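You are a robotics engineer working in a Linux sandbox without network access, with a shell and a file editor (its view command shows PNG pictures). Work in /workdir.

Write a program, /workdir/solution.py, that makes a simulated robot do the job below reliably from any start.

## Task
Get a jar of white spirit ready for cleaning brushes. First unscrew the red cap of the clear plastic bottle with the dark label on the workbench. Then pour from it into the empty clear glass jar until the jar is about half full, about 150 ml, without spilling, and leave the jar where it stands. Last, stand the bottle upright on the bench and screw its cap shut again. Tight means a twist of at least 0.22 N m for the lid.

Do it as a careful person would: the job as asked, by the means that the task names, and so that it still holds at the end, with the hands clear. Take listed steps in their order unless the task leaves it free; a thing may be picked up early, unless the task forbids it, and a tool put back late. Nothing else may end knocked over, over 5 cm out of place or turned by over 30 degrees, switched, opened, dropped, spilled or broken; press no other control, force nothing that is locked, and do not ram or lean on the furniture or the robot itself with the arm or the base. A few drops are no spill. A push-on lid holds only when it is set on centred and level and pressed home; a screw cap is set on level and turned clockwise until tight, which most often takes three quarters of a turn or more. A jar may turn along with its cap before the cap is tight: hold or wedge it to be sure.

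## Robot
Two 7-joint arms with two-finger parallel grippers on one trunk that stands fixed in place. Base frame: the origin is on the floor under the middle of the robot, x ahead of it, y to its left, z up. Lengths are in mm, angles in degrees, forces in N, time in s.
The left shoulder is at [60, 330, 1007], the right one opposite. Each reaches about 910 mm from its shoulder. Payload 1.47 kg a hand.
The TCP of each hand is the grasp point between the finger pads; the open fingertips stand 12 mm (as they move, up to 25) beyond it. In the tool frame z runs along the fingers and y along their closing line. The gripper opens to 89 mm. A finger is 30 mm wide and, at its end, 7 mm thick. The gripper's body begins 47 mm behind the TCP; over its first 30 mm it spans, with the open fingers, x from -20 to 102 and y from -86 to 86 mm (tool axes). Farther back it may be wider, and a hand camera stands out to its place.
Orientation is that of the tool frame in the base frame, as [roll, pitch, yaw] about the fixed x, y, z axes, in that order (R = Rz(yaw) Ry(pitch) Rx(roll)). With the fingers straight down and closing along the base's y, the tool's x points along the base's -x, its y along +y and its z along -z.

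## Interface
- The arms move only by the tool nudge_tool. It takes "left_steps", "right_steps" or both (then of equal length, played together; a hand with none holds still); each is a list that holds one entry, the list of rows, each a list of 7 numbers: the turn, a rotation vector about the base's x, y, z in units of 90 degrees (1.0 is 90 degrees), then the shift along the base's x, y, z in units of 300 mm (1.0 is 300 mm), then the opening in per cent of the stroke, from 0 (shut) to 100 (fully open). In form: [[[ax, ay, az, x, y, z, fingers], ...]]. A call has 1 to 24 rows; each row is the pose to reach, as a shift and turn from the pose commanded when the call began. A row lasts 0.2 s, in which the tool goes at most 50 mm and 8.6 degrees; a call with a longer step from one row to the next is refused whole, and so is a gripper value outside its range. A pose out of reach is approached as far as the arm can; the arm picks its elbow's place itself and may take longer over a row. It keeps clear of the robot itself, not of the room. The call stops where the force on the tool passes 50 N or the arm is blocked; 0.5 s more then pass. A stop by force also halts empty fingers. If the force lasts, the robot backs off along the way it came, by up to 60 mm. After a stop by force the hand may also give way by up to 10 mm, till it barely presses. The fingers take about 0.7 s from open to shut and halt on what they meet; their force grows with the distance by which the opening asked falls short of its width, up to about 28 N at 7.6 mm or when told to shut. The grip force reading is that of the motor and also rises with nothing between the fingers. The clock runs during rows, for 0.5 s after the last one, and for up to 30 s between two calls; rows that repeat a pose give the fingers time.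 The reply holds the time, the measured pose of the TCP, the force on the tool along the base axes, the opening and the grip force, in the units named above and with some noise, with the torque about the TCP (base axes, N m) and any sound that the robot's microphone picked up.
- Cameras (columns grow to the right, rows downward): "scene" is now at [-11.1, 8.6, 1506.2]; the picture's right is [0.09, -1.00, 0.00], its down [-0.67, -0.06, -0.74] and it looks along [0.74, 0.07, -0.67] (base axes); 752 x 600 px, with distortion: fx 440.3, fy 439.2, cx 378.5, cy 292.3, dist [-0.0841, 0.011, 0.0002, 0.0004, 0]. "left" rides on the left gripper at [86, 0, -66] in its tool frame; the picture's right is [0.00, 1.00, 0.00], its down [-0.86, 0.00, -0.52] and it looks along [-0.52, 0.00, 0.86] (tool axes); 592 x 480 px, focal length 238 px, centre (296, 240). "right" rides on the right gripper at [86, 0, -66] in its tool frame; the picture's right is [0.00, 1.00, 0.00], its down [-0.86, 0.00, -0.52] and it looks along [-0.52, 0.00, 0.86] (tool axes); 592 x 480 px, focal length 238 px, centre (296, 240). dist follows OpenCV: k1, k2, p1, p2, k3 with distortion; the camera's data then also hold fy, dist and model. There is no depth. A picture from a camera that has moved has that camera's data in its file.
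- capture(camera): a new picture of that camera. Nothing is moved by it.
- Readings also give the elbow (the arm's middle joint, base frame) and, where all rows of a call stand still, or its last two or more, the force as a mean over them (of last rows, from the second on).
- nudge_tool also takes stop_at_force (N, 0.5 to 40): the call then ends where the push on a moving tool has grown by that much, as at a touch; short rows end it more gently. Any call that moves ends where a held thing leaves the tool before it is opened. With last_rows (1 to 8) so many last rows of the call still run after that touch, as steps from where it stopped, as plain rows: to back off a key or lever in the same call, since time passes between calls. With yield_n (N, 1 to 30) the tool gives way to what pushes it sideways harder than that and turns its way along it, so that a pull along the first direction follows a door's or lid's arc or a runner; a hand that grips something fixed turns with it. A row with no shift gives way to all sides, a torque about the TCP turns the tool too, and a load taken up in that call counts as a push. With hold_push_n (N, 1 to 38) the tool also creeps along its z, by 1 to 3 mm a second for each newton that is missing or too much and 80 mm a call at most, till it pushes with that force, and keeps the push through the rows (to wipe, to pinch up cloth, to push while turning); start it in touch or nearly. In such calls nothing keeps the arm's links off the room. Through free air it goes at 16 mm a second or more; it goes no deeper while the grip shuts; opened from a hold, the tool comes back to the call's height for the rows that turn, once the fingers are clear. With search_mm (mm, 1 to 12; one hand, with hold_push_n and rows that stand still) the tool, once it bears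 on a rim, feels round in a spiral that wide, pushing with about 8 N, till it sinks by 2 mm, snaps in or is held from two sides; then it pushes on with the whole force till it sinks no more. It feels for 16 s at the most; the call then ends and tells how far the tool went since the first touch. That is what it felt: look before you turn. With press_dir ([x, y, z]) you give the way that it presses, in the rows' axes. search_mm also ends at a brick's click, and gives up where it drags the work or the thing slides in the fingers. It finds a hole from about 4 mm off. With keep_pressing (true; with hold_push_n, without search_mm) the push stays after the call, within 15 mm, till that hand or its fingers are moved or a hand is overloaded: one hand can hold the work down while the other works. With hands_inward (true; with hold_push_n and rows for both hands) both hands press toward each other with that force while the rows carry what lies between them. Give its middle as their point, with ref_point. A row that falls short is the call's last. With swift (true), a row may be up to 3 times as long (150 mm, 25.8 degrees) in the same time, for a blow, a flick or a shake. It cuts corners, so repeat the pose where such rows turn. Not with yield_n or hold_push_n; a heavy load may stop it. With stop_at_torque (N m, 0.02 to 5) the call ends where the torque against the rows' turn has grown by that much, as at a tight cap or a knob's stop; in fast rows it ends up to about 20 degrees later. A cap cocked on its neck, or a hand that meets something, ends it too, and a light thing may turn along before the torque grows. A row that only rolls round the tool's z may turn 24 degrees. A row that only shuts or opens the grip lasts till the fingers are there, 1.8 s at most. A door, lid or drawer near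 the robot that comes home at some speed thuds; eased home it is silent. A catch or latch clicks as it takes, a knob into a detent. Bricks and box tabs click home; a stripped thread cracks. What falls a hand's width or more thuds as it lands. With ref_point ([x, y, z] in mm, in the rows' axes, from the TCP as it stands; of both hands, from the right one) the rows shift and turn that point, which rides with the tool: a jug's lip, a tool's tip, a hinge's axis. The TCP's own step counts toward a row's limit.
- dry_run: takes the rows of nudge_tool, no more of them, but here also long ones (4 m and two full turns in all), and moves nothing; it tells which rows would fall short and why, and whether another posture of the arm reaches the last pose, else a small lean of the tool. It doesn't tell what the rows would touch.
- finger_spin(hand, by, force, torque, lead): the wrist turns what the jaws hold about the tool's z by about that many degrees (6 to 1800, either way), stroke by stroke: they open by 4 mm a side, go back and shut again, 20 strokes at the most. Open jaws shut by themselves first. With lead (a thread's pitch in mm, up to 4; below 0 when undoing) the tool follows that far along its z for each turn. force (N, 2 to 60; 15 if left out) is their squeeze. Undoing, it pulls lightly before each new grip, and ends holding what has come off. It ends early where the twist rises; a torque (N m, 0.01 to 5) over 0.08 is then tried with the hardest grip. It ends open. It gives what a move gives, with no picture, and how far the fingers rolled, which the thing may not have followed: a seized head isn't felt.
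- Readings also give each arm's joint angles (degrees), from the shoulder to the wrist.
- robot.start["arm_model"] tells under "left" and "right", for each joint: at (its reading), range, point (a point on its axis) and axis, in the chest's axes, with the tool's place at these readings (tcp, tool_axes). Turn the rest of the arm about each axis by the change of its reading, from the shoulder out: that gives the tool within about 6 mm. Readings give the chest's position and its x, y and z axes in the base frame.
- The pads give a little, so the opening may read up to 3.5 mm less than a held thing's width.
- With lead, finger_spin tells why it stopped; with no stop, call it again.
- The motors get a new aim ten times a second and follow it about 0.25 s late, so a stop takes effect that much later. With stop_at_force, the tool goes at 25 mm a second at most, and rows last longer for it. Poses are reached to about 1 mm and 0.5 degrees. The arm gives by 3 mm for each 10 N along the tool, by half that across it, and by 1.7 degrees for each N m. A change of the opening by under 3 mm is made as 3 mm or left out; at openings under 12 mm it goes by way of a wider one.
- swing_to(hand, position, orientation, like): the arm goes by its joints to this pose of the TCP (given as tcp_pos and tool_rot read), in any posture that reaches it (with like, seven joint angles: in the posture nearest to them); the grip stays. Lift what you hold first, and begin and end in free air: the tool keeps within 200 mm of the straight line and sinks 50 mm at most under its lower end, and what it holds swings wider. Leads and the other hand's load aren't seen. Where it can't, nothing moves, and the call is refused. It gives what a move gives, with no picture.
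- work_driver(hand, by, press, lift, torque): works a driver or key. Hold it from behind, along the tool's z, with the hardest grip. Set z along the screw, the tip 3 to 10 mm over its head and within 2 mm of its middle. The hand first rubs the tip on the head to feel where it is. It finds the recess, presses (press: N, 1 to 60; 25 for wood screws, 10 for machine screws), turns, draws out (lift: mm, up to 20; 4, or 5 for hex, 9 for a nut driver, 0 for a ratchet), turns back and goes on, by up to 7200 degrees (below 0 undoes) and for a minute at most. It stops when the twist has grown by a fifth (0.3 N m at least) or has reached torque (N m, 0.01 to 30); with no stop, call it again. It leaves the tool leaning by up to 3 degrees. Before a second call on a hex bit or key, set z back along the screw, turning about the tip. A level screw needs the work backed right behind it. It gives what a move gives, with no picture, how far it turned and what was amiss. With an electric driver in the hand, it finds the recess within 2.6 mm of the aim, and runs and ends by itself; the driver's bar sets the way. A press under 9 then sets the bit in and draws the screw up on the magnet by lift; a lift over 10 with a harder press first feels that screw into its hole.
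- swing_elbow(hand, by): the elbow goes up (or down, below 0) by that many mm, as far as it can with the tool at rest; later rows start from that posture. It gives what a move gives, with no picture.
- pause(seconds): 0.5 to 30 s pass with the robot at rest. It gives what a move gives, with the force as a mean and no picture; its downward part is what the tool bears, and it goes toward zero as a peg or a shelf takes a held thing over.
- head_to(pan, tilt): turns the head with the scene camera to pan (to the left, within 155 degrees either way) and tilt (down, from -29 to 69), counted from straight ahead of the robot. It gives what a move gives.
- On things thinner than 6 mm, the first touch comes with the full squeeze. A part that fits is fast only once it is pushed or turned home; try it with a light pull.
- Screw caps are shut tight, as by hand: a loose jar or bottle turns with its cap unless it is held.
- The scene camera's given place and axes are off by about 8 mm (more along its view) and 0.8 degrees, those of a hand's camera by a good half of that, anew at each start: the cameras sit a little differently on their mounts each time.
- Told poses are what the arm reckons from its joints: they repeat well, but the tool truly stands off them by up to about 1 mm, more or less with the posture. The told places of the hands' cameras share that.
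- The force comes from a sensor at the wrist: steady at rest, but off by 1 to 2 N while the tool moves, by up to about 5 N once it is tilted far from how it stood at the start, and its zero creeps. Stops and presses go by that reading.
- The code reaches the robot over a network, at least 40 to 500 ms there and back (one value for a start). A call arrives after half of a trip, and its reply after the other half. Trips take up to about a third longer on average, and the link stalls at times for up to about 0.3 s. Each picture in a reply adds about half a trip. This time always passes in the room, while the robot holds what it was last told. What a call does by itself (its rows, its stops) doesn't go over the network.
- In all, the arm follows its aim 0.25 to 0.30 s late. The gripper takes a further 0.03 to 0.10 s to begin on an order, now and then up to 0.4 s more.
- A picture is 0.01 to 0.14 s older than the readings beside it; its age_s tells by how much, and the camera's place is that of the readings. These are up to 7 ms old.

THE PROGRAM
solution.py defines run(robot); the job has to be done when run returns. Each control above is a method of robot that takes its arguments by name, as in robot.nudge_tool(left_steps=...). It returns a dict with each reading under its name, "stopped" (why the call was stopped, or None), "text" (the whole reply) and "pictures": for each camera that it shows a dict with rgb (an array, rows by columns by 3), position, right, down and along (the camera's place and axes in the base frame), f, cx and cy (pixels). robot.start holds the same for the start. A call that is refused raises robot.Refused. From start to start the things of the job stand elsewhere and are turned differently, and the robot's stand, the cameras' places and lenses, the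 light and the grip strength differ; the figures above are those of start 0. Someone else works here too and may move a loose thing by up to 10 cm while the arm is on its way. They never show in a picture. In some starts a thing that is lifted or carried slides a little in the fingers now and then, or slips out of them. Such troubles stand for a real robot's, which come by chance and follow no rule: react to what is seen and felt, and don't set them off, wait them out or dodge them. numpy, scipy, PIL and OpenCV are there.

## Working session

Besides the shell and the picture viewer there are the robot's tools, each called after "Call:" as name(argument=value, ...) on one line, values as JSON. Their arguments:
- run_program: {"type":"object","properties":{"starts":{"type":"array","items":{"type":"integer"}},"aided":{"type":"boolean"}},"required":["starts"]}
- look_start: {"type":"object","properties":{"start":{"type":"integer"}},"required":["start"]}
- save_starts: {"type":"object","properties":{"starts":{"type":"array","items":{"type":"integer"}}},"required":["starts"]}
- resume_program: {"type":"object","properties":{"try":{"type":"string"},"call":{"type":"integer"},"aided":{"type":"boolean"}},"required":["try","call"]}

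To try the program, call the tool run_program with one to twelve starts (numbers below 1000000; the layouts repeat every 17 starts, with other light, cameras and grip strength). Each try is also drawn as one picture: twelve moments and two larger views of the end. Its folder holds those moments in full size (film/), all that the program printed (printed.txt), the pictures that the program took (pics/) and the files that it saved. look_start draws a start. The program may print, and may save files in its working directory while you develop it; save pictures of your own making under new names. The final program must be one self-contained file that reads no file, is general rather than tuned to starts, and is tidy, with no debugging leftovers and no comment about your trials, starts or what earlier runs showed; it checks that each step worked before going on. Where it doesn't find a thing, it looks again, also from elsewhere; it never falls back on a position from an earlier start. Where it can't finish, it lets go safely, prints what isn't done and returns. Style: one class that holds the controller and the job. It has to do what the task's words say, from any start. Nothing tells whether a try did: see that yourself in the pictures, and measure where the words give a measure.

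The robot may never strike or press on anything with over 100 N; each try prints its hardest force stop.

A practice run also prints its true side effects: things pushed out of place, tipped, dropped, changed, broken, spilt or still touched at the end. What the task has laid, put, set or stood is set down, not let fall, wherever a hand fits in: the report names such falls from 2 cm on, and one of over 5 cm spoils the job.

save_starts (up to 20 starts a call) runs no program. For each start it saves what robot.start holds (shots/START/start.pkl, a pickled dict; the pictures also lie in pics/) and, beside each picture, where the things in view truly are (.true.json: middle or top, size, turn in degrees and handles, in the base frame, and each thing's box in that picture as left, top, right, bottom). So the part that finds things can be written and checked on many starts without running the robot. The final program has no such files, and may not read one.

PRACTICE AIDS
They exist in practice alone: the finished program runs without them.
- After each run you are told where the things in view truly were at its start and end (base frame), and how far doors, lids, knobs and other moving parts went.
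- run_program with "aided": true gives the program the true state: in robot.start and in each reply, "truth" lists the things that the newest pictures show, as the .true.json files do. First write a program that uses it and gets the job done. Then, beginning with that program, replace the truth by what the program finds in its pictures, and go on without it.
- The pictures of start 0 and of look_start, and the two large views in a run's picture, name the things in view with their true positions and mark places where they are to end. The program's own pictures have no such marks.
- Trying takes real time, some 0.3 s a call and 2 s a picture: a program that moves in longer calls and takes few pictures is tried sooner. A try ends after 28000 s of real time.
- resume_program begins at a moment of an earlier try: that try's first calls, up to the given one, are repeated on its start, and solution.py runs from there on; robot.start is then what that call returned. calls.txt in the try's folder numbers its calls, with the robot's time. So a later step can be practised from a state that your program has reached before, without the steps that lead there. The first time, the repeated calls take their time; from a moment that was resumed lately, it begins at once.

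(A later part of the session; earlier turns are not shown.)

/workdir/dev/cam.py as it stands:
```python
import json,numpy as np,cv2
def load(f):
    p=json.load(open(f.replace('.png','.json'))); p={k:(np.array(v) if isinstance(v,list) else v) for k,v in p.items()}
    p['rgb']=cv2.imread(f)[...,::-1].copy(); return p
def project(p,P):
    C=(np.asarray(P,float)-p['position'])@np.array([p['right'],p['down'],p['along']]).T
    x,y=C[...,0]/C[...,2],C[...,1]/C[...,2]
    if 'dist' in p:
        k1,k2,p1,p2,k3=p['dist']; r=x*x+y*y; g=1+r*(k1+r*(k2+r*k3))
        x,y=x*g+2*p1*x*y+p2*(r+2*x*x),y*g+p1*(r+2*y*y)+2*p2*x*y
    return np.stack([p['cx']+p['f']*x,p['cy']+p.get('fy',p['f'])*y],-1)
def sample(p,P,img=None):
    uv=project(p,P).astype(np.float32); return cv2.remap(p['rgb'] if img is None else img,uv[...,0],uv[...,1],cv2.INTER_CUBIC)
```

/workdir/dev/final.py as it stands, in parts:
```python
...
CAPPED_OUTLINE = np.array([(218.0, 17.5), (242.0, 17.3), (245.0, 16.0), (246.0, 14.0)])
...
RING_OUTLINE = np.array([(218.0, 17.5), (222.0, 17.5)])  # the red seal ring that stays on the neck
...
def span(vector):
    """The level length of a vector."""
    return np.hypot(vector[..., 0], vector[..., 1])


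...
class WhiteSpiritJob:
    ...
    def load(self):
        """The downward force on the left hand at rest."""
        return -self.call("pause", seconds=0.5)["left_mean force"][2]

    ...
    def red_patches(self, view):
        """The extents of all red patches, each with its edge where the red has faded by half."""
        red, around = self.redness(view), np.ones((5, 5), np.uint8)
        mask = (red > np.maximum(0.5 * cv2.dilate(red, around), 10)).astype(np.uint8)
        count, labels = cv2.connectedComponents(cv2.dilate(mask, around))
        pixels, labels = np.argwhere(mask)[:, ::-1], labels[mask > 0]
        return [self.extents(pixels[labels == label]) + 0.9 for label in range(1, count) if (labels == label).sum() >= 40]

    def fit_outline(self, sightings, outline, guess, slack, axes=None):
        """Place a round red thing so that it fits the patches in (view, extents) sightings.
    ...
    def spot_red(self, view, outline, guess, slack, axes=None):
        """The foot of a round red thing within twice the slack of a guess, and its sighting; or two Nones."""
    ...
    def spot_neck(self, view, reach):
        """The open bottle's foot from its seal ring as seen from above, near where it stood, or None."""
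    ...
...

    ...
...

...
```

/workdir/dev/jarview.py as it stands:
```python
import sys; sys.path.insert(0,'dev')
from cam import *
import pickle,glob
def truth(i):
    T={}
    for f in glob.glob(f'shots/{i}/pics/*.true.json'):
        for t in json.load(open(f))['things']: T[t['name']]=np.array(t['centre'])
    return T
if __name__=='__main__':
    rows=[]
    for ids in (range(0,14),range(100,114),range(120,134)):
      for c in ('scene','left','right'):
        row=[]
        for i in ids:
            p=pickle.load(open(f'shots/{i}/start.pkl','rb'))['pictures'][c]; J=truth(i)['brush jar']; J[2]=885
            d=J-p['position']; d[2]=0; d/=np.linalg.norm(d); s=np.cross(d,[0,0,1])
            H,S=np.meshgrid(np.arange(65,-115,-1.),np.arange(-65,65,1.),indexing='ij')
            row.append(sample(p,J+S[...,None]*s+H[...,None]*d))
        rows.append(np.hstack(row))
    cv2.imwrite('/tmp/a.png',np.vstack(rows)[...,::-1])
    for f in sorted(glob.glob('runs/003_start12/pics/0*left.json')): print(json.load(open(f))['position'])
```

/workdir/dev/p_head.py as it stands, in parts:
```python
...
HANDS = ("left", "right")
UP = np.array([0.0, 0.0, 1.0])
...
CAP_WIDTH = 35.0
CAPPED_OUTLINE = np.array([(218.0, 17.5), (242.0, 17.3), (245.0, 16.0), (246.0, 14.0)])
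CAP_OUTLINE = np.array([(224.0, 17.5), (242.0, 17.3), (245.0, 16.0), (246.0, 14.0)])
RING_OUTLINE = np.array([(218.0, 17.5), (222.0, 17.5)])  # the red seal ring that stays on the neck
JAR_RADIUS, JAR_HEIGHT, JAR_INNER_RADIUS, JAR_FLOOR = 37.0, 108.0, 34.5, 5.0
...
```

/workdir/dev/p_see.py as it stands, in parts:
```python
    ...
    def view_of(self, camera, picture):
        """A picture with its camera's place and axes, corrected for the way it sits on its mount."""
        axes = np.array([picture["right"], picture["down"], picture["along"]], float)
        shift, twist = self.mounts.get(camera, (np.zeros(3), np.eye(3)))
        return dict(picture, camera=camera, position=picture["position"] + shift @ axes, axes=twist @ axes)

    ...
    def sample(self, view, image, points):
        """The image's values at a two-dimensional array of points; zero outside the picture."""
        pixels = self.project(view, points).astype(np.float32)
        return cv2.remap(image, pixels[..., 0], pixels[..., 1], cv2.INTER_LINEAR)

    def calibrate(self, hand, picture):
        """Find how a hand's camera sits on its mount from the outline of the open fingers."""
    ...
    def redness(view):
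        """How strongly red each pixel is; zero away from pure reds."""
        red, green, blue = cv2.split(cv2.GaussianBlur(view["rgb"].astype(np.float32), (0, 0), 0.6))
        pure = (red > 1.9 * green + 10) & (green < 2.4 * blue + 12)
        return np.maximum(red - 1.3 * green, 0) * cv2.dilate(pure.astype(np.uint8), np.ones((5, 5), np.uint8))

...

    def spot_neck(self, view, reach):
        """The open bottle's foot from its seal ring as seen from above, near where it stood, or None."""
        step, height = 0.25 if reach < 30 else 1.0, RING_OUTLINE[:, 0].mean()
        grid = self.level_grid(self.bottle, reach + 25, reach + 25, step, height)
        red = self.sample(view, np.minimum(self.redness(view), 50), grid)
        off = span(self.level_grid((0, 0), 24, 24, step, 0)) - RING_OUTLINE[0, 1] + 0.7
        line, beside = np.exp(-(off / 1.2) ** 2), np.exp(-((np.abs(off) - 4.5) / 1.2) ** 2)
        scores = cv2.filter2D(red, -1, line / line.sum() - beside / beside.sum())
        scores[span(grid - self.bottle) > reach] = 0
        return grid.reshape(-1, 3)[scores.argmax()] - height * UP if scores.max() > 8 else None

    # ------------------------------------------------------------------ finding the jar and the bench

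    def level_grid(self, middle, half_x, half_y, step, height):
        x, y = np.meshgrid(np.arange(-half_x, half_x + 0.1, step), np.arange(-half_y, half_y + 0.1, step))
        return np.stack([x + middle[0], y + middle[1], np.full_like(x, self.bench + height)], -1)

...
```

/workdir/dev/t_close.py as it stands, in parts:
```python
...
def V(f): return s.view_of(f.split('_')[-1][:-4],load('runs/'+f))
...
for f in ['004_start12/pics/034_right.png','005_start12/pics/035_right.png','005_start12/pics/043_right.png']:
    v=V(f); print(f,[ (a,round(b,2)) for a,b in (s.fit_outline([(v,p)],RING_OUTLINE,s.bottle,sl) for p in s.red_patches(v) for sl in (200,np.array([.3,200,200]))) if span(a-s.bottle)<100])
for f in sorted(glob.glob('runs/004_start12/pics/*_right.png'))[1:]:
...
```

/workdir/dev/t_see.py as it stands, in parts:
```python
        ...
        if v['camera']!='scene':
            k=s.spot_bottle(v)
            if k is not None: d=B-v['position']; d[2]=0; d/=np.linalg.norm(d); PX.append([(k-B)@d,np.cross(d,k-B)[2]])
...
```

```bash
        self.track_jar(self.look("scene"))
        station = self.choose_station()
        corner = self.way_round_jar(hand, reach, station)
        self.lifted = True
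        self.move(hand, at(self.bottle, lift=18), speed=60)
        self.move(hand, at(corner, lift=18), at(station, lift=18), speed=130, turning=20)
        self.set_down(hand, 18)
        self.bottle, self.lifted = station, False
        self.grip(hand, 100.0)
        self.move(hand, at(station, back=50, lift=50))
        if hand == "left":
            self.swing(hand, *READY[hand])

    def over_bottle(self, height):
        """The right hand's pose straight above its grip on the cap."""
        return self.bottle + (CAP_GRIP + height) * UP, facing(bearing(self.bottle - self.shoulders["right"]), 90)

    def at_body(self, back=0.0, lift=0.0):
        """The left hand's pose level with its grip on the bottle's body."""
        return self.bottle + (BODY_GRIP + lift) * UP - back * heading(self.azimuth), facing(self.azimuth, 0)

    def grip_body(self):
        """Take the capped bottle's body with the left hand, unless it turns out to stand elsewhere."""
        self.travel("right", self.over_bottle(70), 310)
        from_above, moved = self.check_bottle("right", 3)
        margins, azimuths = self.workroom(self.bottle[None])
        if moved > 30 or margins[0] < 0:
            return
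        self.azimuth = azimuths[0]
        self.move("left", self.at_body(back=150, lift=130), self.at_body(back=110))
        from_beside, moved = self.check_bottle("left", 5)
        if moved < 15:
            self.bottle = self.fit_outline([from_above, from_beside], CAPPED_OUTLINE, self.bottle, 50)[0]
            self.bench = self.jar[2] = self.bottle[2]
            self.move("left", self.at_body(back=55), speed=150)
            if self.check_bottle("right")[1] < 8:
                self.move("left", self.at_body(), speed=90)
                self.empty_force = self.load()
                self.grip("left", 0.0)
                if not self.holds("left", 2 * BOTTLE_RADIUS):
                    raise RuntimeError("the fingers missed the bottle")
                return
        self.withdraw("left")

    def take_bottle(self):
        """Get the bottle into the left hand at a place where the right hand reaches its cap from above."""
        for _ in range(8):
            try:
                if self.workroom(self.bottle[None])[0][0] < 0:
                    self.fetch_bottle()
                else:
                    self.grip_body()
            except RuntimeError as trouble:
                print(f"Looking again, as {trouble}.")
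                for hand in HANDS[::-1]:
                    self.withdraw(hand)
                self.survey([])
            if self.holds("left", 2 * BOTTLE_RADIUS):
                return
        raise RuntimeError("the bottle could not be taken")

    def withdraw(self, hand):
        """Let go, back out and return to the waiting pose."""
        if self.lifted and self.state[f"{hand}_grip_width"] > 20 and self.openings[hand] == 0:
            self.set_down(hand, 0)
            self.lifted = False
        self.grip(hand, max(self.openings[hand], 100.0 if hand == "left" else CAP_OPENING))
        position, tool = self.aims[hand]
        if position[2] < self.bench + 290:
            self.move(hand, (position - 70 * tool[:, 2], tool), speed=150)
        self.openings[hand] = 100.0
        self.travel(hand, (np.array(READY[hand][0], float), facing(*READY[hand][1:])), 310)

    # ------------------------------------------------------------------ the cap

    def cap_offset(self, view):
        """Where the held cap sits in the right tool's frame."""
        position, tool = self.pose("right")
        axes = tool[:, ::-1] * [-1, 1, 1]
        foot, _ = self.spot_red(view, CAP_OUTLINE, position - CAP_GRIP * axes[:, 0], (8, 1, 8), axes)
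        return None if foot is None else (foot + CAP_GRIP * axes[:, 0] - position) @ tool

    def grip_cap(self):
        """Come down on the cap with the right hand, centred by its own camera, and shut the fingers."""
        self.openings["right"] = CAP_OPENING
        self.move("right", self.over_bottle(35))
        self.check_bottle("right")
        self.move("right", self.over_bottle(25), self.over_bottle(0), speed=80)
        self.grip("right", 0.0)
        if not self.holds("right", CAP_WIDTH):
            raise RuntimeError("the fingers missed the cap")

    def spin_cap(self, by, **options):
        reply = self.call("finger_spin", hand="right", by=by, lead=float(np.sign(by) * THREAD_LEAD), **options)
        self.aims["right"] = self.pose("right")
        if self.state["right_finger_force"] < 5:
            self.openings["right"] = CAP_OPENING
        return reply

    def uncap(self):
        """Unscrew the cap, lift it off and note the way back onto the neck."""
        self.grip_cap()
        for _ in range(3):
            if "come off" in (self.spin_cap(-720, force=40)["stopped"] or ""):
                break
        else:
            raise RuntimeError("the cap does not come off")
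        self.capped = False
        seated, tool = self.aims["right"]
        if self.move("right", self.shifted("right", 12 * UP), speed=25, stop_at_force=8):
            raise RuntimeError("the cap still hangs on its thread")
        self.move("right", (seated + 45 * UP, tool), speed=100)
        view = self.look("right")
        neck, self.cap_in_hand = self.spot_neck(view, 12), self.cap_offset(view)
        if neck is None or not self.holds("right", CAP_WIDTH):
            raise RuntimeError("the open neck and the cap in the hand are not both seen")
        self.cap_way = seated - neck, tool

    def seat_cap(self):
        """Set the held cap on the neck, feeling for the way in if it lands on the lip."""
        offset, tool = self.cap_way
        for reach in (120, 12):
            self.travel("right", (self.bottle + offset + 45 * UP, tool), 300)
            view = self.look("right")
            neck = self.spot_neck(view, reach)
            if neck is None:
                raise RuntimeError("the bottle's neck is not seen")
            moved, self.bottle = span(neck - self.bottle), neck
            if moved < 5:
                break
        self.bottle, in_hand = self.spot_neck(view, 12), self.cap_offset(view)
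        slide = np.zeros(3) if in_hand is None or self.cap_in_hand is None else in_hand - self.cap_in_hand
        seated = self.bottle + offset - tool @ slide
        self.move("right", (seated + 25 * UP, tool), (seated + 15 * UP, tool), speed=80)
        self.move("right", (seated - 6 * UP, tool), speed=10, stop_at_force=3)
        if self.aims["right"][0][2] > seated[2] + 4:
            self.move("right", wait=0.6, hold_push_n=8, search_mm=4)

    def recap(self):
        """Put the cap back on the neck and screw it tight."""
        self.seat_cap()
        self.capped = True
        self.grip("right", CAP_OPENING)
        self.move("right", self.over_bottle(8), speed=60)
        self.look("right")
        for _ in range(3):
            if "twist" in (self.spin_cap(720, force=30, torque=TIGHT_TORQUE)["stopped"] or ""):
                break
        else:
            raise RuntimeError("the cap does not tighten")
        self.openings["right"] = CAP_OPENING
        self.move("right", self.shifted("right", 35 * UP), speed=100)
        self.look("right")

    # ------------------------------------------------------------------ pouring

    @staticmethod
    def spilling_tilt(amount):
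        """The tilt at which so many millilitres just reach the bottle's lip."""
        tilts, heights = np.arange(30.0, 100.0), np.arange(2.5, BOTTLE_HEIGHT)
        radii = np.interp(heights, *BOTTLE_INSIDE.T)
        surface = BOTTLE_INSIDE[-1, 1] - (BOTTLE_HEIGHT - heights) / np.tan(np.radians(tilts))[:, None]
        chord = np.clip(surface / radii, -1, 1)
        held = (radii ** 2 * (np.arccos(chord) - chord * np.sqrt(1 - chord ** 2))).sum(1) / 1000
        return np.interp(amount, held[::-1], tilts[::-1])

    def find_mouth(self):
        """See with the left camera how the bottle sits in the fingers."""
        position, tool = self.pose("left")
        guess = position + tool @ self.mouth - BOTTLE_HEIGHT * tool[:, 0]
        foot, _ = self.spot_red(self.look("left"), RING_OUTLINE, guess, (15, 2, 15), tool)
        if foot is not None:
            self.mouth = (foot + BOTTLE_HEIGHT * tool[:, 0] - position) @ tool

    def pour_pose(self, tilt):
        """The left hand's pose with the bottle rolled to its right by tilt and the lip on its way to the jar."""
        azimuth, slant = self.pour_way
        roll, onward = turn(heading(azimuth), tilt), heading(azimuth - 90)
        tool = roll @ facing(azimuth - slant, 0)
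        rise, short = (np.interp(tilt, LIP_PATH[:, 0], LIP_PATH[:, column]) for column in (1, 2))
        lip = self.jar + (JAR_HEIGHT + rise) * UP - short * onward
        return lip - tool @ self.mouth - LIP_RADIUS * roll @ onward, tool

    def plan_pour(self):
        """Choose a way of pouring that the left arm can follow to the end."""
        line = self.jar - self.shoulders["left"]
        square = bearing(line) + np.degrees(np.arcsin(135 / span(line)))
        for swerve, slant in ((0, 22), (-15, 22), (15, 30), (0, 10), (-30, 15), (25, 35)):
            self.pour_way = square + swerve, slant
            if self.reaches("left", *map(self.pour_pose, (0, 20, 40, 60, 75, 90, 100))):
                return
        raise RuntimeError("the jar is out of the left hand's reach")

    def tilt_to(self, tilt, turning=25.0, wait=0.0):
        tilts = np.linspace(self.tilt, tilt, 2 + int(abs(tilt - self.tilt) / 4.9))[1:]
        self.tilt = tilt
        self.move("left", *map(self.pour_pose, tilts), speed=150, turning=turning, wait=wait)

    def watch_pose(self, swerve):
        """The right hand's pose for looking at the jar from close by, on the side away from the bottle."""
        azimuth = max(bearing(self.jar - self.shoulders["right"]), self.pour_way[0] + 50) + swerve
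        return self.jar - 185 * heading(azimuth) + (JAR_HEIGHT + 65) * UP, facing(azimuth, 32)

    def park_right(self):
        """Take the right hand out of the left's way between the bottle's place and the jar."""
        position = np.array([self.bottle[0] - 60, min(self.bottle[1], self.jar[1]) - 240, self.bench + 330])
        self.travel("right", (position, facing(15, 55)), 300)

    def go_to_jar(self):
        """Bring the upright bottle beside the jar, and the right camera to where it sees the jar well."""
        self.track_jar(self.look("scene"))
        for swerve in (0, 0, 15, -12):
            planned = self.jar
            self.plan_pour()
            self.move("left", self.pour_pose(0), speed=200, turning=25)
            self.travel("right", self.watch_pose(swerve), 200)
            view = self.look("right")
            if not self.track_jar(view):
                found = self.search_jar([view, self.look("scene")])
                self.jar = self.jar if found is None else found
            elif span(self.jar - planned) < 30:
                return
            self.park_right()
        raise RuntimeError("the jar is not seen")

    def fill(self, onset):
        """Tilt on in small steps while watching the level, and tilt back as it comes to the mark."""
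        self.tilt_to(onset - 1, turning=12)
        before, first_load = self.amount, self.load()
        history = [(self.state["time"], self.amount)]
        wait, step = 0.0, 1.5
        while self.tilt < 112 and len(history) < 70:
            self.tilt_to(self.tilt + step)
            weighed = before + (first_load + self.state["left_contact_force"][2]) / NEWTONS_PER_ML
            view = self.look("right")
            seen = self.seen_amount(view)
            self.amount = max(self.amount, weighed - 30 if seen is None else seen)
            history.append((self.state["time"], self.amount))
            then, earlier = history[max(len(history) - 3, 0)]
            flow, cycle = (self.amount - earlier) / (history[-1][0] - then), history[-1][0] - history[-2][0]
            wait = (TARGET_ML - self.amount) / max(flow, 0.1) - 0.6 * cycle
            if wait < cycle:
                break
            wanted = np.clip((TARGET_ML - self.amount) / 4, 7, 14)
            step = np.clip(0.45 * cycle * (2 - flow / wanted * 1.3), 0, 1.5) if flow < 1.3 * wanted else 0.0
        last = self.tilt
        self.tilt_to(last - 14, wait=float(np.clip(wait, 0, 2.5)))
        weighed = before + (first_load - self.load()) / NEWTONS_PER_ML
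        seen = self.seen_amount(self.look("right"))
        self.amount = weighed if seen is None else seen
        return last

    def pour(self):
        """Lift the bottle, pour until the jar holds the amount, and bring the bottle upright again."""
        self.park_right()
        self.mouth, self.lifted = np.array([BOTTLE_HEIGHT - BODY_GRIP, 0, 0]), True
        self.move("left", self.at_body(lift=JAR_HEIGHT + 40), speed=120)
        onset = self.spilling_tilt((self.load() - self.empty_force - BOTTLE_NEWTONS) / NEWTONS_PER_ML)
        self.go_to_jar()
        self.find_mouth()
        self.tilt_to(min(onset - 15, 60))
        self.find_mouth()
        self.track_jar(self.look("right"))
        for _ in range(3):
            onset = self.fill(onset) - 2
            if self.amount > TARGET_ML - TOLERANCE_ML:
                return
        raise RuntimeError(f"only about {self.amount:.0f} ml came out of the bottle")

    def stand_bottle(self):
        """Stand the open bottle on the bench, let it settle, and hold it again for the cap."""
        if self.tilt:
            self.tilt_to(0)
        self.park_right()
        margins, azimuths = self.workroom(self.bottle[None])
        if margins[0] < -15:
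            self.bottle = self.choose_station()
            self.azimuth = self.workroom(self.bottle[None])[1][0]
        self.move("left", self.at_body(lift=JAR_HEIGHT + 45), speed=200, turning=25)
        self.find_mouth()
        self.set_down("left", JAR_HEIGHT + 45 - (BOTTLE_HEIGHT - BODY_GRIP - self.mouth[0]))
        self.lifted = False
        self.grip("left", 100.0)
        self.move("left", self.at_body(), speed=60)
        self.find_mouth()
        self.bottle = self.bottle + self.mouth[2] * heading(self.azimuth)
        self.move("left", self.at_body(), speed=60)
        self.grip("left", 0.0)
        if not self.holds("left", 2 * BOTTLE_RADIUS):
            raise RuntimeError("the bottle is not between the fingers")

    # ------------------------------------------------------------------ the job

    def attempt(self, what, step):
        try:
            step()
        except (RuntimeError, self.robot.Refused) as trouble:
            print(f"Not done: {what}, as {trouble}.")
            return False
        return True

    def work(self):
        if (self.attempt("finding the things", self.look_around) and self.attempt("taking the bottle", self.take_bottle)
                and self.attempt("unscrewing the cap", self.uncap)):
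            self.attempt("pouring", self.pour)
            if self.attempt("standing the bottle", self.stand_bottle):
                self.attempt("closing the bottle", self.recap)
        for hand in HANDS[::-1]:
            self.attempt(f"clearing the {hand} hand", lambda: self.withdraw(hand))
        print(f"The jar holds about {self.amount:.0f} ml.")


def run(robot):
    warnings.filterwarnings("ignore", message="Gimbal lock")
    WhiteSpiritJob(robot).work()
E
cat > dev/p_log.py <<'E'


# ---- development logging (not part of the final program)
import time as _time, pickle as _pickle
np.set_printoptions(precision=1, suppress=True, linewidth=250)
class Logged(WhiteSpiritJob):
    n = 0
    def call(self, name, **kw):
        t0 = _time.time(); before = self.state.get("time", 0); self.n += 1
        try: r = super().call(name, **kw)
        except Exception as e:
            self.n -= 1; print("REFUSED", name, e); raise
        hand = kw.get("hand") or next((h for h in HANDS if f"{h}_steps" in kw), "left" if name == "pause" else None)
        s = self.state; line = f"#{self.n} [{_time.time()-t0:.0f}s] t={s['time']} {name} {hand or kw.get('camera','')}"
        if name == "dry_run": line += " " + r["text"][-300:].replace("\n", " | ")
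        elif hand:
            line += f" p={s[hand+'_tcp_pos']} F={r.get(hand+'_mean force') or s[hand+'_contact_force']} w={s['left_grip_width']}/{s['right_grip_width']} q={np.round(s[hand+'_joint angles']).astype(int).tolist()}"
            extra = {k: v for k, v in r.items() if not k.startswith(("left_", "right_", "chest", "head", "stopped")) and k not in ("text", "pictures", "truth", "time")}
            if r["stopped"]: line += " STOP: " + r["stopped"]
            if extra: line += f" {extra}"
        if r.get("truth") and name == "capture":
            line += " TRUE " + " ".join(f"{t['name'][-6:].strip()}={[int(v) for v in t['centre']]}/{t['tilt']}" for t in r["truth"])
        print(line, flush=True); return r
def _trace(name, show):
    def f(self, *a, **k):
        r = getattr(WhiteSpiritJob, name)(self, *a, **k); print("   ", name, show(self, r), flush=True); return r
    setattr(Logged, name, f)
_trace("survey", lambda s, r: (s.bottle, s.jar, list(s.mounts)))
_trace("check_bottle", lambda s, r: (s.bottle, round(float(r[1]), 1)))
_trace("grip_body", lambda s, r: (s.bottle, s.azimuth))
_trace("track_jar", lambda s, r: (bool(r), s.jar))
_trace("find_mouth", lambda s, r: s.mouth)
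_trace("plan_pour", lambda s, r: s.pour_way)
for _n in ("choose_station", "way_round_jar", "spot_neck", "cap_offset"): _trace(_n, lambda s, r: r)
_trace("seen_amount", lambda s, r: (r if r is None else round(float(r), 1), "tilt", round(float(s.tilt), 1)))
_trace("fill", lambda s, r: (round(float(s.amount), 1), r))
def run(robot):
    warnings.filterwarnings("ignore", message="Gimbal lock")
    print("real start", _time.strftime("%H:%M:%S")); job = Logged(robot)
    exec(DEV_MAIN)
    print("real end", _time.strftime("%H:%M:%S"))
E
cat > dev/build.sh <<'E'
#!/bin/bash
# usage: build.sh final | build.sh 'python statements using job'
cd /workdir; cat dev/p_head.py dev/p_move.py dev/p_see.py dev/p_job.py > dev/final.py
if [ "$1" = final ]; then cp dev/final.py solution.py; else cat dev/final.py dev/p_log.py > solution.py; printf 'DEV_MAIN = """\n%s\n"""\n' "${1:-job.work()}" >> solution.py; fi
python3 -m py_compile solution.py
E
chmod +x dev/build.sh; dev/build.sh; cat runs/002_start0/printed.txt | grep -i -B1 -A4 "fall short\|dry" | cut -c1-300 | head -30
```

```text
2.652759552001953
===== dry
stopped None
TEXT right hand would fall short: row 1, 2 (row 1: joint 7 at its end (1 is at the shoulder); short by 51.0 mm and 0.0 degrees; no clear posture reaches the last pose from here)
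right hand would fall short row 1, 2 (row 1: joint 7 at its end (1 is at the shoulder); short by 51.0 mm and 0.0 degrees; no clear posture reaches the last pose from here)
truth [{'name': 'white spirit bottle', 'centre': [841.0, -271.0, 901.0], 'size': [76.0, 76.0, 243.0], 'yaw': -157.0, 'tilt': 0, 'foot_top_z': [780.0, 1023.0]}, {'name': 'brush jar', 'centre': [646.0, 0.0, 834.0], 'size': [74.0, 74.0, 108.0], 'yaw': -163.0, 'tilt': 0, 'foot_top_z': [780.0, 888.0]}]
pictures []
3.9765055179595947
===== capture
```

```bash
cd /workdir && sed -i "s|^exec(open.*|exec(open('dev/final.py').read()); P=lambda: WhiteSpiritJob.__new__(WhiteSpiritJob)|" dev/t_see.py && python3 - <<'E'
s=open('/workdir/dev/t_see.py').read()
s=s.replace("k=s.spot_bottle(v)","k=s.spot_red(v,CAPPED_OUTLINE,B,(.3,100,100))[0]")
open('/workdir/dev/t_see.py','w').write(s)
s=open('/workdir/dev/t_close.py').read()
s=s.replace("CAP_OUTLINE","CAPPED_OUTLINE")
s=s.replace("v=V(f); print(f,[ (a,round(b,2)) for a,b in (s.fit_outline([(v,p)],RING_OUTLINE,s.bottle,sl) for p in s.red_patches(v) for sl in (200,np.array([.3,200,200]))) if span(a-s.bottle)<100])",
"""v=V(f); t0=time.time(); print(f,s.spot_neck(v,12),s.spot_neck(v,120),time.time()-t0)
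    ax=v['axes']; d=load('runs/'+f); M=np.array([[0,1,0],[-.857,0,-.515],[-.515,0,.857]]); R=np.array([d['right'],d['down'],d['along']]).T@M; p=d['position']-R@[86,0,-66]; s.pose=lambda h:(p,R); print('   cap',s.cap_offset(v))
for f in ['003_start12/pics/015_left.png']+['004_start12/pics/'+n+'_left.png' for n in '035 062 133 143'.split()]:
    d=load('runs/'+f); M=np.array([[0,1,0],[-.857,0,-.515],[-.515,0,.857]]); R=np.array([d['right'],d['down'],d['along']]).T@M; p=d['position']-R@[86,0,-66]; s.pose=lambda h:(p,R); s.look=lambda c:V(f); s.mouth=np.array([118.,0,0]); s.find_mouth(); print(f,s.mouth)
sys.exit()""")
open('/workdir/dev/t_close.py','w').write(s)
E
python3 dev/t_close.py; python3 dev/t_see.py | cut -c1-120
```

```text
{'left': (array([ 1.6, -3. ,  6.8]), array([ 0.2, -0.2, -0.2])), 'right': (array([  2.4,   5.7, -11.6]), array([-0. , -0.1,  0.2]))}
003_start12/pics/004_left.png [(array([ 585.8, -165.7,  782.3]), np.float64(0.36)), (array([ 589.4, -168.8,  780. ]), np.float64(0.39))]
003_start12/pics/007_left.png [(array([ 589.1, -168.6,  782.3]), np.float64(0.36)), (array([ 582.6, -163.2,  780.9]), np.float64(0.38))]
003_start12/pics/018_right.png [(array([ 588. , -164.3,  780.5]), np.float64(0.46)), (array([ 588.3, -164.2,  780. ]), np.float64(0.46))]
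003_start12/pics/020_right.png [(array([ 589. , -164.3,  779.4]), np.float64(0.41)), (array([ 588.5, -164.4,  780. ]), np.float64(0.42))]
003_start12/pics/023_right.png [(array([ 589.1, -164.3,  779.2]), np.float64(0.3)), (array([ 588.3, -164.5,  780. ]), np.float64(0.3))]
005_start12/pics/055_left.png [(array([ 590.5, -168.5,  782.2]), np.float64(0.29)), (array([ 588.5, -166.9,  781.7]), np.float64(0.31))]
005_start12/pics/048_right.png [(array([ 586.8, -164.1,  779.1]), np.float64(0.47)), (array([ 587.4, -163.5,  780. ]), np.float64(0.47))]
004_start12/pics/034_right.png [ 587.  -164.2  780. ] [ 626. -143.  780.] 0.0235135555267334
   cap [-2.  -0.8 -8.3]
005_start12/pics/035_right.png [ 588. -165.  780.] [ 626. -143.  780.] 0.02342987060546875
   cap [-2.  -0.8 -8.3]
005_start12/pics/043_right.png [ 588.  -165.2  780. ] [ 612. -154.  780.] 0.024037599563598633
   cap [-1.7 -0.7 -8.4]
003_start12/pics/015_left.png [120.2   0.2   4.7]
004_start12/pics/035_left.png [120.1   0.4   4.6]
004_start12/pics/062_left.png [118.   -0.    0.4]
004_start12/pics/133_left.png [118.1   0.    0.5]
004_start12/pics/143_left.png [112.4   0.6  -4.4]
0 2 [-26.9   0.5  10.2] [-9.  0.] 0.55/0.25 0.48/0.28 0.54/0.27 0.8s
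1 2 [-6.8  0.4 -3.8] [8. 0.] 0.53/0.26 0.36/0.28 0.53/0.30 0.8s
2 2 [-12.4  -0.3   8.1] [-1.  0.] 0.48/0.28 0.52/0.28 0.53/0.36 0.7s
3 2 None [ 0. 12.] 0.38/0.26 0.43/0.28 0.42/0.27 0.8s
4 2 [4.9 0.5 2. ] [2. 0.] 0.39/0.27 0.43/0.30 0.34/0.24 0.8s
5 2 [ 4.2 -1.1 -8.4] [-1.  2.] 0.58/0.28 0.00/0.26 0.49/0.24 0.8s
6 2 [ 4.6  0.8 -2.6] [3. 2.] 0.52/0.26 0.07/0.24 0.53/0.30 0.8s
7 2 [-7.   2.8  8.6] [2. 0.] 0.05/0.26 0.00/0.32 0.55/0.26 0.8s
8 2 [ 8.9 -1.  -9.7] [6. 9.] 0.23/0.27 0.20/0.26 0.50/0.26 0.8s
9 2 [ 2.4 -1.  -3.3] [-2. -1.] 0.60/0.26 0.51/0.26 0.42/0.24 1.0s
10 2 [-6.2 -3.4 -0.9] [ 1. -2.] 0.54/0.25 0.52/0.29 0.48/0.21 0.8s
11 2 [-3.7  2.8  0.8] [-7.  2.] 0.54/0.27 0.00/0.28 0.55/0.29 0.9s
12 2 [-2.   1.1  0.2] [2. 2.] 0.53/0.29 0.51/0.24 0.55/0.28 0.8s
13 2 [ 1.8 -2.3 -5. ] [11.  3.] 0.55/0.24 0.20/0.24 0.53/0.32 0.9s
14 2 [ 1.4 -0.7 -3.1] [7. 8.] 0.11/0.41 0.56/0.28 0.17/0.23 0.8s
15 2 [-18.5   0.4  15.3] [-8.  3.] 0.52/0.26 0.46/0.27 0.51/0.33 0.8s
16 2 [-4.6 -0.7 -1.7] [ 7. -2.] 0.44/0.22 0.36/0.24 0.40/0.21 0.8s
100 2 [-7.1  0.6  1. ] [-3.  7.] 0.53/0.26 0.34/0.27 0.56/0.27 0.8s
101 2 [-3.7 -0.3  0.1] [-2. -1.] 0.57/0.24 0.02/0.22 0.50/0.26 0.8s
102 2 [-15.4   1.2   2.5] [-4.  2.] 0.53/0.24 0.29/0.28 0.53/0.27 0.8s
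103 2 [ 6.9  3.3 -7.6] [9. 9.] 0.26/0.25 0.43/0.25 0.50/0.27 0.8s
104 2 [ 16.5  15.  -15.4] [13.  7.] 0.50/0.27 0.01/0.26 0.52/0.27 0.8s
105 2 [-12.8  11.4   6.4] [-11.  -3.] 0.47/0.27 0.00/0.24 0.53/0.26 0.8s
106 2 [-1.9  0.7  1.7] [-2.  0.] 0.45/0.26 0.43/0.25 0.40/0.30 0.8s
107 2 None [3. 2.] 0.60/0.28 0.52/0.29 0.45/0.23 0.8s
108 2 [-6.  -1.4  1.4] [ 1. -2.] 0.55/0.26 0.23/0.24 0.60/0.27 0.9s
109 2 [-8.9  1.7  4.2] [-1. -2.] 0.31/0.27 0.00/0.30 0.53/0.26 0.7s
110 2 [ 7.4 -2.8 -5.3] [16.  7.] 0.51/0.23 0.17/0.24 0.53/0.26 0.8s
111 2 [-2.5  2.2  4. ] [-6.  2.] 0.53/0.26 0.47/0.21 0.44/0.27 0.8s
112 2 [ 13.6  -4.  -13.9] [8. 3.] 0.52/0.25 0.52/0.26 0.62/0.32 0.8s
113 2 [-6.   2.8  6.1] [ 1. -2.] 0.00/0.25 0.01/0.26 0.44/0.26 0.8s
114 2 [ 5.1 -2.  -1.9] [5. 4.] 0.54/0.28 0.47/0.24 0.57/0.27 0.8s
115 2 [-19.   -1.3  15.7] [-11.   7.] 0.50/0.26 0.32/0.25 0.43/0.24 0.7s
116 2 [-8.3  0.2  2.4] [-2. -4.] 0.02/0.26 0.43/0.29 0.54/0.32 0.8s
117 2 [-1.7  3.5  1.4] [-1.  4.] 0.57/0.25 0.51/0.24 0.44/0.24 0.7s
118 2 [-0.9  0.1  0.8] [-6. -2.] 0.49/0.26 0.50/0.28 0.45/0.25 0.9s
119 2 [ 8.7  2.3 -2.9] [6. 1.] 0.50/0.25 0.35/0.25 0.53/0.32 0.7s
120 2 [ 3.5 -2.4 -3.1] [0. 0.] 0.43/0.27 0.42/0.25 0.40/0.22 0.9s
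121 2 [-1.6 -7.5  3.7] [-6. -2.] 0.47/0.25 0.47/0.25 0.47/0.23 0.7s
122 2 [-14.3   6.    8.4] [-8. -7.] 0.55/0.26 0.00/0.25 0.59/0.31 0.8s
123 2 [-1.5 -1.9  0.3] [-1. -2.] 0.43/0.28 0.52/0.29 0.53/0.29 0.8s
124 2 [ 5.7  2.  -6.9] [-2.  4.] 0.58/0.28 0.56/0.27 0.60/0.27 0.9s
125 2 [-1.3  2.1 -4. ] [-1.  2.] 0.50/0.27 0.30/0.25 0.60/0.37 0.8s
126 2 [-5.6  2.9  2.6] [0. 1.] 0.00/0.25 0.49/0.32 0.53/0.28 0.9s
127 2 [ 0.9 -3.7 -0.9] [ 4. -1.] 0.59/0.26 0.04/0.25 0.57/0.29 0.8s
128 2 [-1.4 -2.7 -1.2] [-1. -3.] 0.54/0.24 0.50/0.21 0.49/0.27 0.8s
129 2 [-18.6   1.3  10.6] [-6.  1.] 0.55/0.26 0.53/0.27 0.47/0.23 0.8s
130 2 [-4.5 -0.4 -1.7] [13. -1.] 0.10/0.24 0.03/0.27 0.47/0.25 0.8s
131 2 [-1.  -3.3 -3.4] [0. 0.] 0.52/0.25 0.46/0.27 0.54/0.27 0.9s
132 2 None [1. 3.] 0.54/0.23 0.21/0.25 0.61/0.30 0.8s
133 2 [-3.2  8.7  3.1] [-1.  3.] 0.56/0.24 0.29/0.25 0.59/0.30 0.8s
134 2 [-3.1  1.3  3.9] [-4.  0.] 0.55/0.25 0.52/0.26 0.55/0.27 0.8s
135 2 [-3.3 -1.2 -2.7] [-3. -2.] 0.57/0.28 0.06/0.21 0.54/0.30 0.9s
136 2 None [-2.  0.] 0.54/0.25 0.32/0.24 0.47/0.25 0.8s
137 2 [10.5  2.4 -9.8] [7. 9.] 0.31/0.26 0.05/0.21 0.45/0.24 0.8s
138 2 [-5.8 -2.3  4.5] [-4. -3.] 0.50/0.27 0.54/0.27 0.61/0.33 0.8s
139 2 [ 1.3 -4.7 -0.5] [ 3. -6.] 0.10/0.26 0.45/0.28 0.43/0.23 0.8s
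B [-2.6  0.5  0.2] [8.4 3.7 6.2]
spot [-2.1 -0.1] [6.4 2.8] 84
25 15 [ 2.3 -0.  31.7] [8.3 5.1 1.9]
35 45 [ 1.3  1.  40.4] [5.4 3.2 2.9]
45 31 [-0.9  0.5 48.4] [3.6 2.3 2.6]
55 0 [nan nan nan] [nan nan nan]/workdir/dev/t_see.py:29: RuntimeWarning: Mean of empty slice.
  for lo in (25,35,45,55): m=(EJ[:,2]>lo)&(EJ[:,2]<=lo+10); print(lo,m.sum(),EJ[m].mean(0),EJ[m].std(0))
numpy/_core/_methods.py:136: RuntimeWarning: invalid value encountered in divide
  ret = um.true_divide(
numpy/_core/_methods.py:222: RuntimeWarning: Degrees of freedom <= 0 for slice
  ret = _var(a, axis=axis, dtype=dtype, out=out, ddof=ddof,
numpy/_core/_methods.py:180: RuntimeWarning: invalid value encountered in divide
  arrmean = um.true_divide(arrmean, div, out=arrmean,
numpy/_core/_methods.py:211: RuntimeWarning: invalid value encountered in divide
  ret = um.true_divide(
```

```bash
cd /workdir && cat > dev/t_cal.py <<'E'
import sys; sys.path.insert(0,'dev')
from t_see import *
from cam import load
M=np.array([[0,1,0],[-.857,0,-.515],[-.515,0,.857]])
def toolpose(d):
    R=np.array([d['right'],d['down'],d['along']]).T@M; return d['position']-R@[86,0,-66],R
if __name__=='__main__':
  st=pickle.load(open('shots/12/start.pkl','rb'))
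  for h in HANDS:
    p=st['pictures'][h]; R=Rotation.from_euler('xyz',st[h+'_tool_rot'],degrees=True).as_matrix(); print(h,((p['position']-st[h+'_tcp_pos'])@R).round(2).tolist(),(np.array([p['right'],p['down'],p['along']])@R).round(3).tolist(),p['f'],p['cx'],p['cy'])
  for f in ['shots/12/pics/000_left.png']+['runs/003_start12/pics/'+n+'.png' for n in '000_left 004_left 007_left 009_left 012_left 000_right 018_right 020_right 023_right'.split()]:
    d=load(f); s=P(); s.mounts={}; s.pose=lambda h:toolpose(d); s.calibrate('x',d); print(f,[(m[0],Rotation.from_matrix(m[1]).as_rotvec(degrees=True)) for m in s.mounts.values()])
E
python3 dev/t_cal.py
```

```text
left [85.88, -1.05, -66.35] [[0.002, 1.0, -0.0], [-0.857, 0.002, -0.516], [-0.516, 0.001, 0.857]] 237.9 296.0 240.0
right [86.49, 0.59, -65.15] [[0.001, 1.0, -0.001], [-0.857, 0.0, -0.516], [-0.516, 0.001, 0.857]] 237.9 296.0 240.0
shots/12/pics/000_left.png [(array([ 0.7, -2.7,  6.6]), array([ 0.2, -0.2, -0.1]))]
runs/003_start12/pics/000_left.png [(array([ 0.7, -2.7,  6.6]), array([ 0.2, -0.2, -0.1]))]
runs/003_start12/pics/004_left.png [(array([ 0.4, -2.6,  6.5]), array([ 0.1, -0.3, -0.1]))]
runs/003_start12/pics/007_left.png []
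runs/003_start12/pics/009_left.png [(array([ 0.7, -2.9,  6.6]), array([ 0.3, -0.2, -0.1]))]
runs/003_start12/pics/012_left.png []
runs/003_start12/pics/000_right.png [(array([  3.1,   4.9, -11.1]), array([-0. , -0.1,  0.2]))]
runs/003_start12/pics/018_right.png [(array([  2.8,   4.8, -11.2]), array([ 0. , -0.2,  0.2]))]
runs/003_start12/pics/020_right.png [(array([  2.7,   4.8, -11.2]), array([ 0. , -0.3,  0.2]))]
runs/003_start12/pics/023_right.png [(array([  2.7,   4.7, -11.2]), array([ 0. , -0.3,  0.2]))]
```

```bash
cd /workdir && cat > /tmp/o.py <<'E'
import sys; sys.path.insert(0,'dev')
from t_cal import *
st=pickle.load(open('shots/12/start.pkl','rb')); s=mk(st)
for f,tcp in [('003_start12/pics/007_left',[503.5,-92.9,905.0]),('003_start12/pics/009_left',[549.4,-132.0,905.1]),('003_start12/pics/015_left',[587.4,-164.4,905.2]),('003_start12/pics/018_right',[587.4,-164.4,1086.6]),('003_start12/pics/023_right',[586.9,-163.7,1016.1])]:
    d=load('runs/'+f+'.png'); p,R=toolpose(d); print(f,((d['position']-tcp)@R).round(2).tolist())
out=[]
for f,B in [('003_start12/pics/007_left',[587.2,-164.1,780]),('003_start12/pics/009_left',[587.2,-164.1,780]),('003_start12/pics/015_left',[588.2,-164.3,780]),('005_start12/pics/055_left',[588.7,-164.3,780])]:
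    v=s.view_of('left',load('runs/'+f+'.png')); B=np.array(B); d=B-v['position']; d[2]=0; D=np.linalg.norm(d); d/=D; r=np.cross(d,UP)
    a,h=np.meshgrid(np.arange(-110,110.1,.6),np.arange(252,205,-.1))
    P_=B+h[...,None]*UP+17.3*(-np.cos(np.radians(a))[...,None]*d+np.sin(np.radians(a))[...,None]*r)
    im=s.sample(v,v['rgb'],P_)[...,::-1].copy()
    for hh in range(210,251,5): y=int((252-hh)*10); cv2.line(im,(170,y),(190,y),(255,255,0)); cv2.putText(im,str(hh),(195,y+4),0,.4,(255,255,0))
    out.append(im)
    red=s.redness(v)
    for hh in (219,220.5,222,226,230,240,244):
        u=np.arange(-25,25,.1); Q=B+hh*UP+u[None,:,None]*r; x=s.sample(v,red,Q)[0]; m=u[x>x.max()*.3] if x.max()>10 else []
        if len(m): w=(m[-1]-m[0])/2; print(f[-8:],hh,'radius',round(D*np.sin(np.arctan(w/D)),2),'mid',round((m[-1]+m[0])/2,2))
cv2.imwrite('/tmp/a.png',np.hstack(out))
E
python3 /tmp/o.py
```

```text
003_start12/pics/007_left [86.18, 0.53, -66.02]
003_start12/pics/009_left [86.19, 0.65, -66.01]
003_start12/pics/015_left [86.36, 0.34, -65.58]
003_start12/pics/018_right [86.27, 1.44, -64.91]
003_start12/pics/023_right [86.25, 1.12, -65.16]
007_left 219 radius 1.7 mid 17.4
007_left 220.5 radius 16.72 mid 2.3
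007_left 222 radius 16.77 mid 2.35
007_left 226 radius 16.86 mid 2.25
007_left 230 radius 16.72 mid 2.3
007_left 240 radius 16.67 mid 2.25
007_left 244 radius 16.52 mid 2.2
009_left 220.5 radius 16.74 mid 2.25
009_left 222 radius 16.74 mid 2.25
009_left 226 radius 16.89 mid 2.3
009_left 230 radius 16.79 mid 2.3
015_left 222 radius 16.36 mid 1.05
055_left 219 radius 16.71 mid 2.1
055_left 220.5 radius 16.66 mid 2.05
055_left 222 radius 16.71 mid 2.0
055_left 226 radius 16.95 mid 2.05
055_left 230 radius 16.81 mid 2.0
055_left 240 radius 16.61 mid 2.0
055_left 244 radius 16.51 mid 2.0
```

View /tmp/a.png

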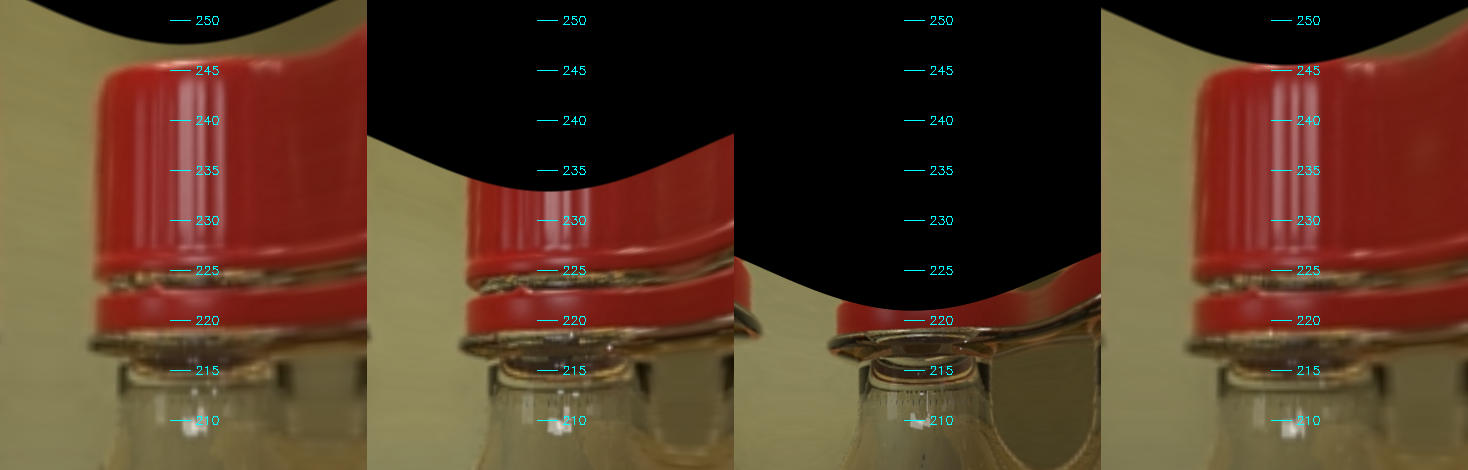

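```bash
cd /workdir && python3 - <<'E'
s=open('dev/p_see.py').read()
a=s.index("    def spot_neck"); b=s.index("    # ------------------------------------------------------------------ finding the jar")
s=s[:a]+'''    def spot_neck(self, view, reach):
        """The open bottle's foot from its seal ring as seen from above, near where it stood, or None."""
        red = np.minimum(self.redness(view), 50)
        red[cv2.dilate(cv2.erode(red, np.ones((13, 13))), np.ones((25, 25))) > 10] = 0  # broad red is the cap
        step, height = 0.25 if reach < 30 else 1.0, RING_OUTLINE[:, 0].mean()
        grid = self.level_grid(self.bottle, reach + 25, reach + 25, step, height)
        off = span(self.level_grid((0, 0), 24, 24, step, 0)) - RING_OUTLINE[0, 1]
        line, beside = np.exp(-(off / 1.2) ** 2), np.exp(-((np.abs(off) - 5) / 1.2) ** 2)
        scores = cv2.filter2D(self.sample(view, red, grid), -1, line / line.sum() - beside / beside.sum())
        scores[span(grid - self.bottle) > reach] = 0
        if scores.max() < 8:
            return None
        weights = np.maximum(scores - 0.7 * scores.max(), 0) * (span(grid - grid.reshape(-1, 3)[scores.argmax()]) < 4)
        return np.average(grid.reshape(-1, 3), 0, weights.ravel()) - height * UP

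'''+s[b:]
open('dev/p_see.py','w').write(s)
s=open('dev/p_head.py').read()
s=s.replace("CAPPED_OUTLINE = np.array([(218.0, 17.5), (242.0, 17.3), (245.0, 16.0), (246.0, 14.0)])","CAPPED_OUTLINE = np.array([(219.0, 17.2), (243.0, 17.1), (245.2, 16.0), (246.0, 14.5)])")
s=s.replace("CAP_OUTLINE = np.array([(224.0, 17.5), (242.0, 17.3), (245.0, 16.0), (246.0, 14.0)])","CAP_OUTLINE = np.vstack([(224.5, 17.2), CAPPED_OUTLINE[1:]])")
s=s.replace("RING_OUTLINE = np.array([(218.0, 17.5), (222.0, 17.5)])","RING_OUTLINE = np.array([(219.5, 16.5), (223.0, 16.5)])")
open('dev/p_head.py','w').write(s)
E
dev/build.sh; python3 dev/t_close.py | sed 's/np.float64//g; s/array//g'
```

```text
{'left': (([ 1.6, -3. ,  6.8]), ([ 0.2, -0.2, -0.2])), 'right': (([  2.4,   5.7, -11.6]), ([-0. , -0.1,  0.2]))}
003_start12/pics/004_left.png [(([ 583.7, -163.9,  782.8]), (0.41)), (([ 588.1, -167.7,  780. ]), (0.44))]
003_start12/pics/007_left.png [(([ 586.5, -166.4,  781.2]), (0.36)), (([ 582.8, -163.4,  780.3]), (0.37))]
003_start12/pics/018_right.png [(([ 586.8, -164.7,  781.9]), (0.52)), (([ 587.9, -164.4,  780. ]), (0.52))]
003_start12/pics/020_right.png [(([ 587.7, -164.7,  780.2]), (0.49)), (([ 587.9, -164.6,  780. ]), (0.49))]
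003_start12/pics/023_right.png [(([ 587.7, -164.7,  779.8]), (0.4)), (([ 587.5, -164.8,  780. ]), (0.4))]
005_start12/pics/055_left.png [(([ 588.1, -166.6,  781.1]), (0.34)), (([ 586.4, -165.1,  780.6]), (0.35))]
005_start12/pics/048_right.png [(([ 587.8, -163.1,  779.9]), (0.54)), (([ 587.9, -163.1,  780. ]), (0.54))]
004_start12/pics/034_right.png [ 586.5 -165.   780. ] [ 586.4 -164.8  780. ] 0.03368687629699707
   cap [-1.  -0.8 -8.7]
005_start12/pics/035_right.png [ 587.  -165.4  780. ] [ 587.  -165.3  780. ] 0.03445172309875488
   cap [-1.  -0.8 -8.7]
005_start12/pics/043_right.png [ 587.2 -165.8  780. ] [ 587.1 -165.8  780. ] 0.03406691551208496
   cap [-0.7 -0.6 -8.9]
003_start12/pics/015_left.png [118.2   0.3   0.7]
004_start12/pics/035_left.png [118.1   0.5   0.7]
004_start12/pics/062_left.png [116.2   0.1  -3.2]
004_start12/pics/133_left.png [116.2   0.1  -3.1]
004_start12/pics/143_left.png [110.9   0.6  -7.6]
```

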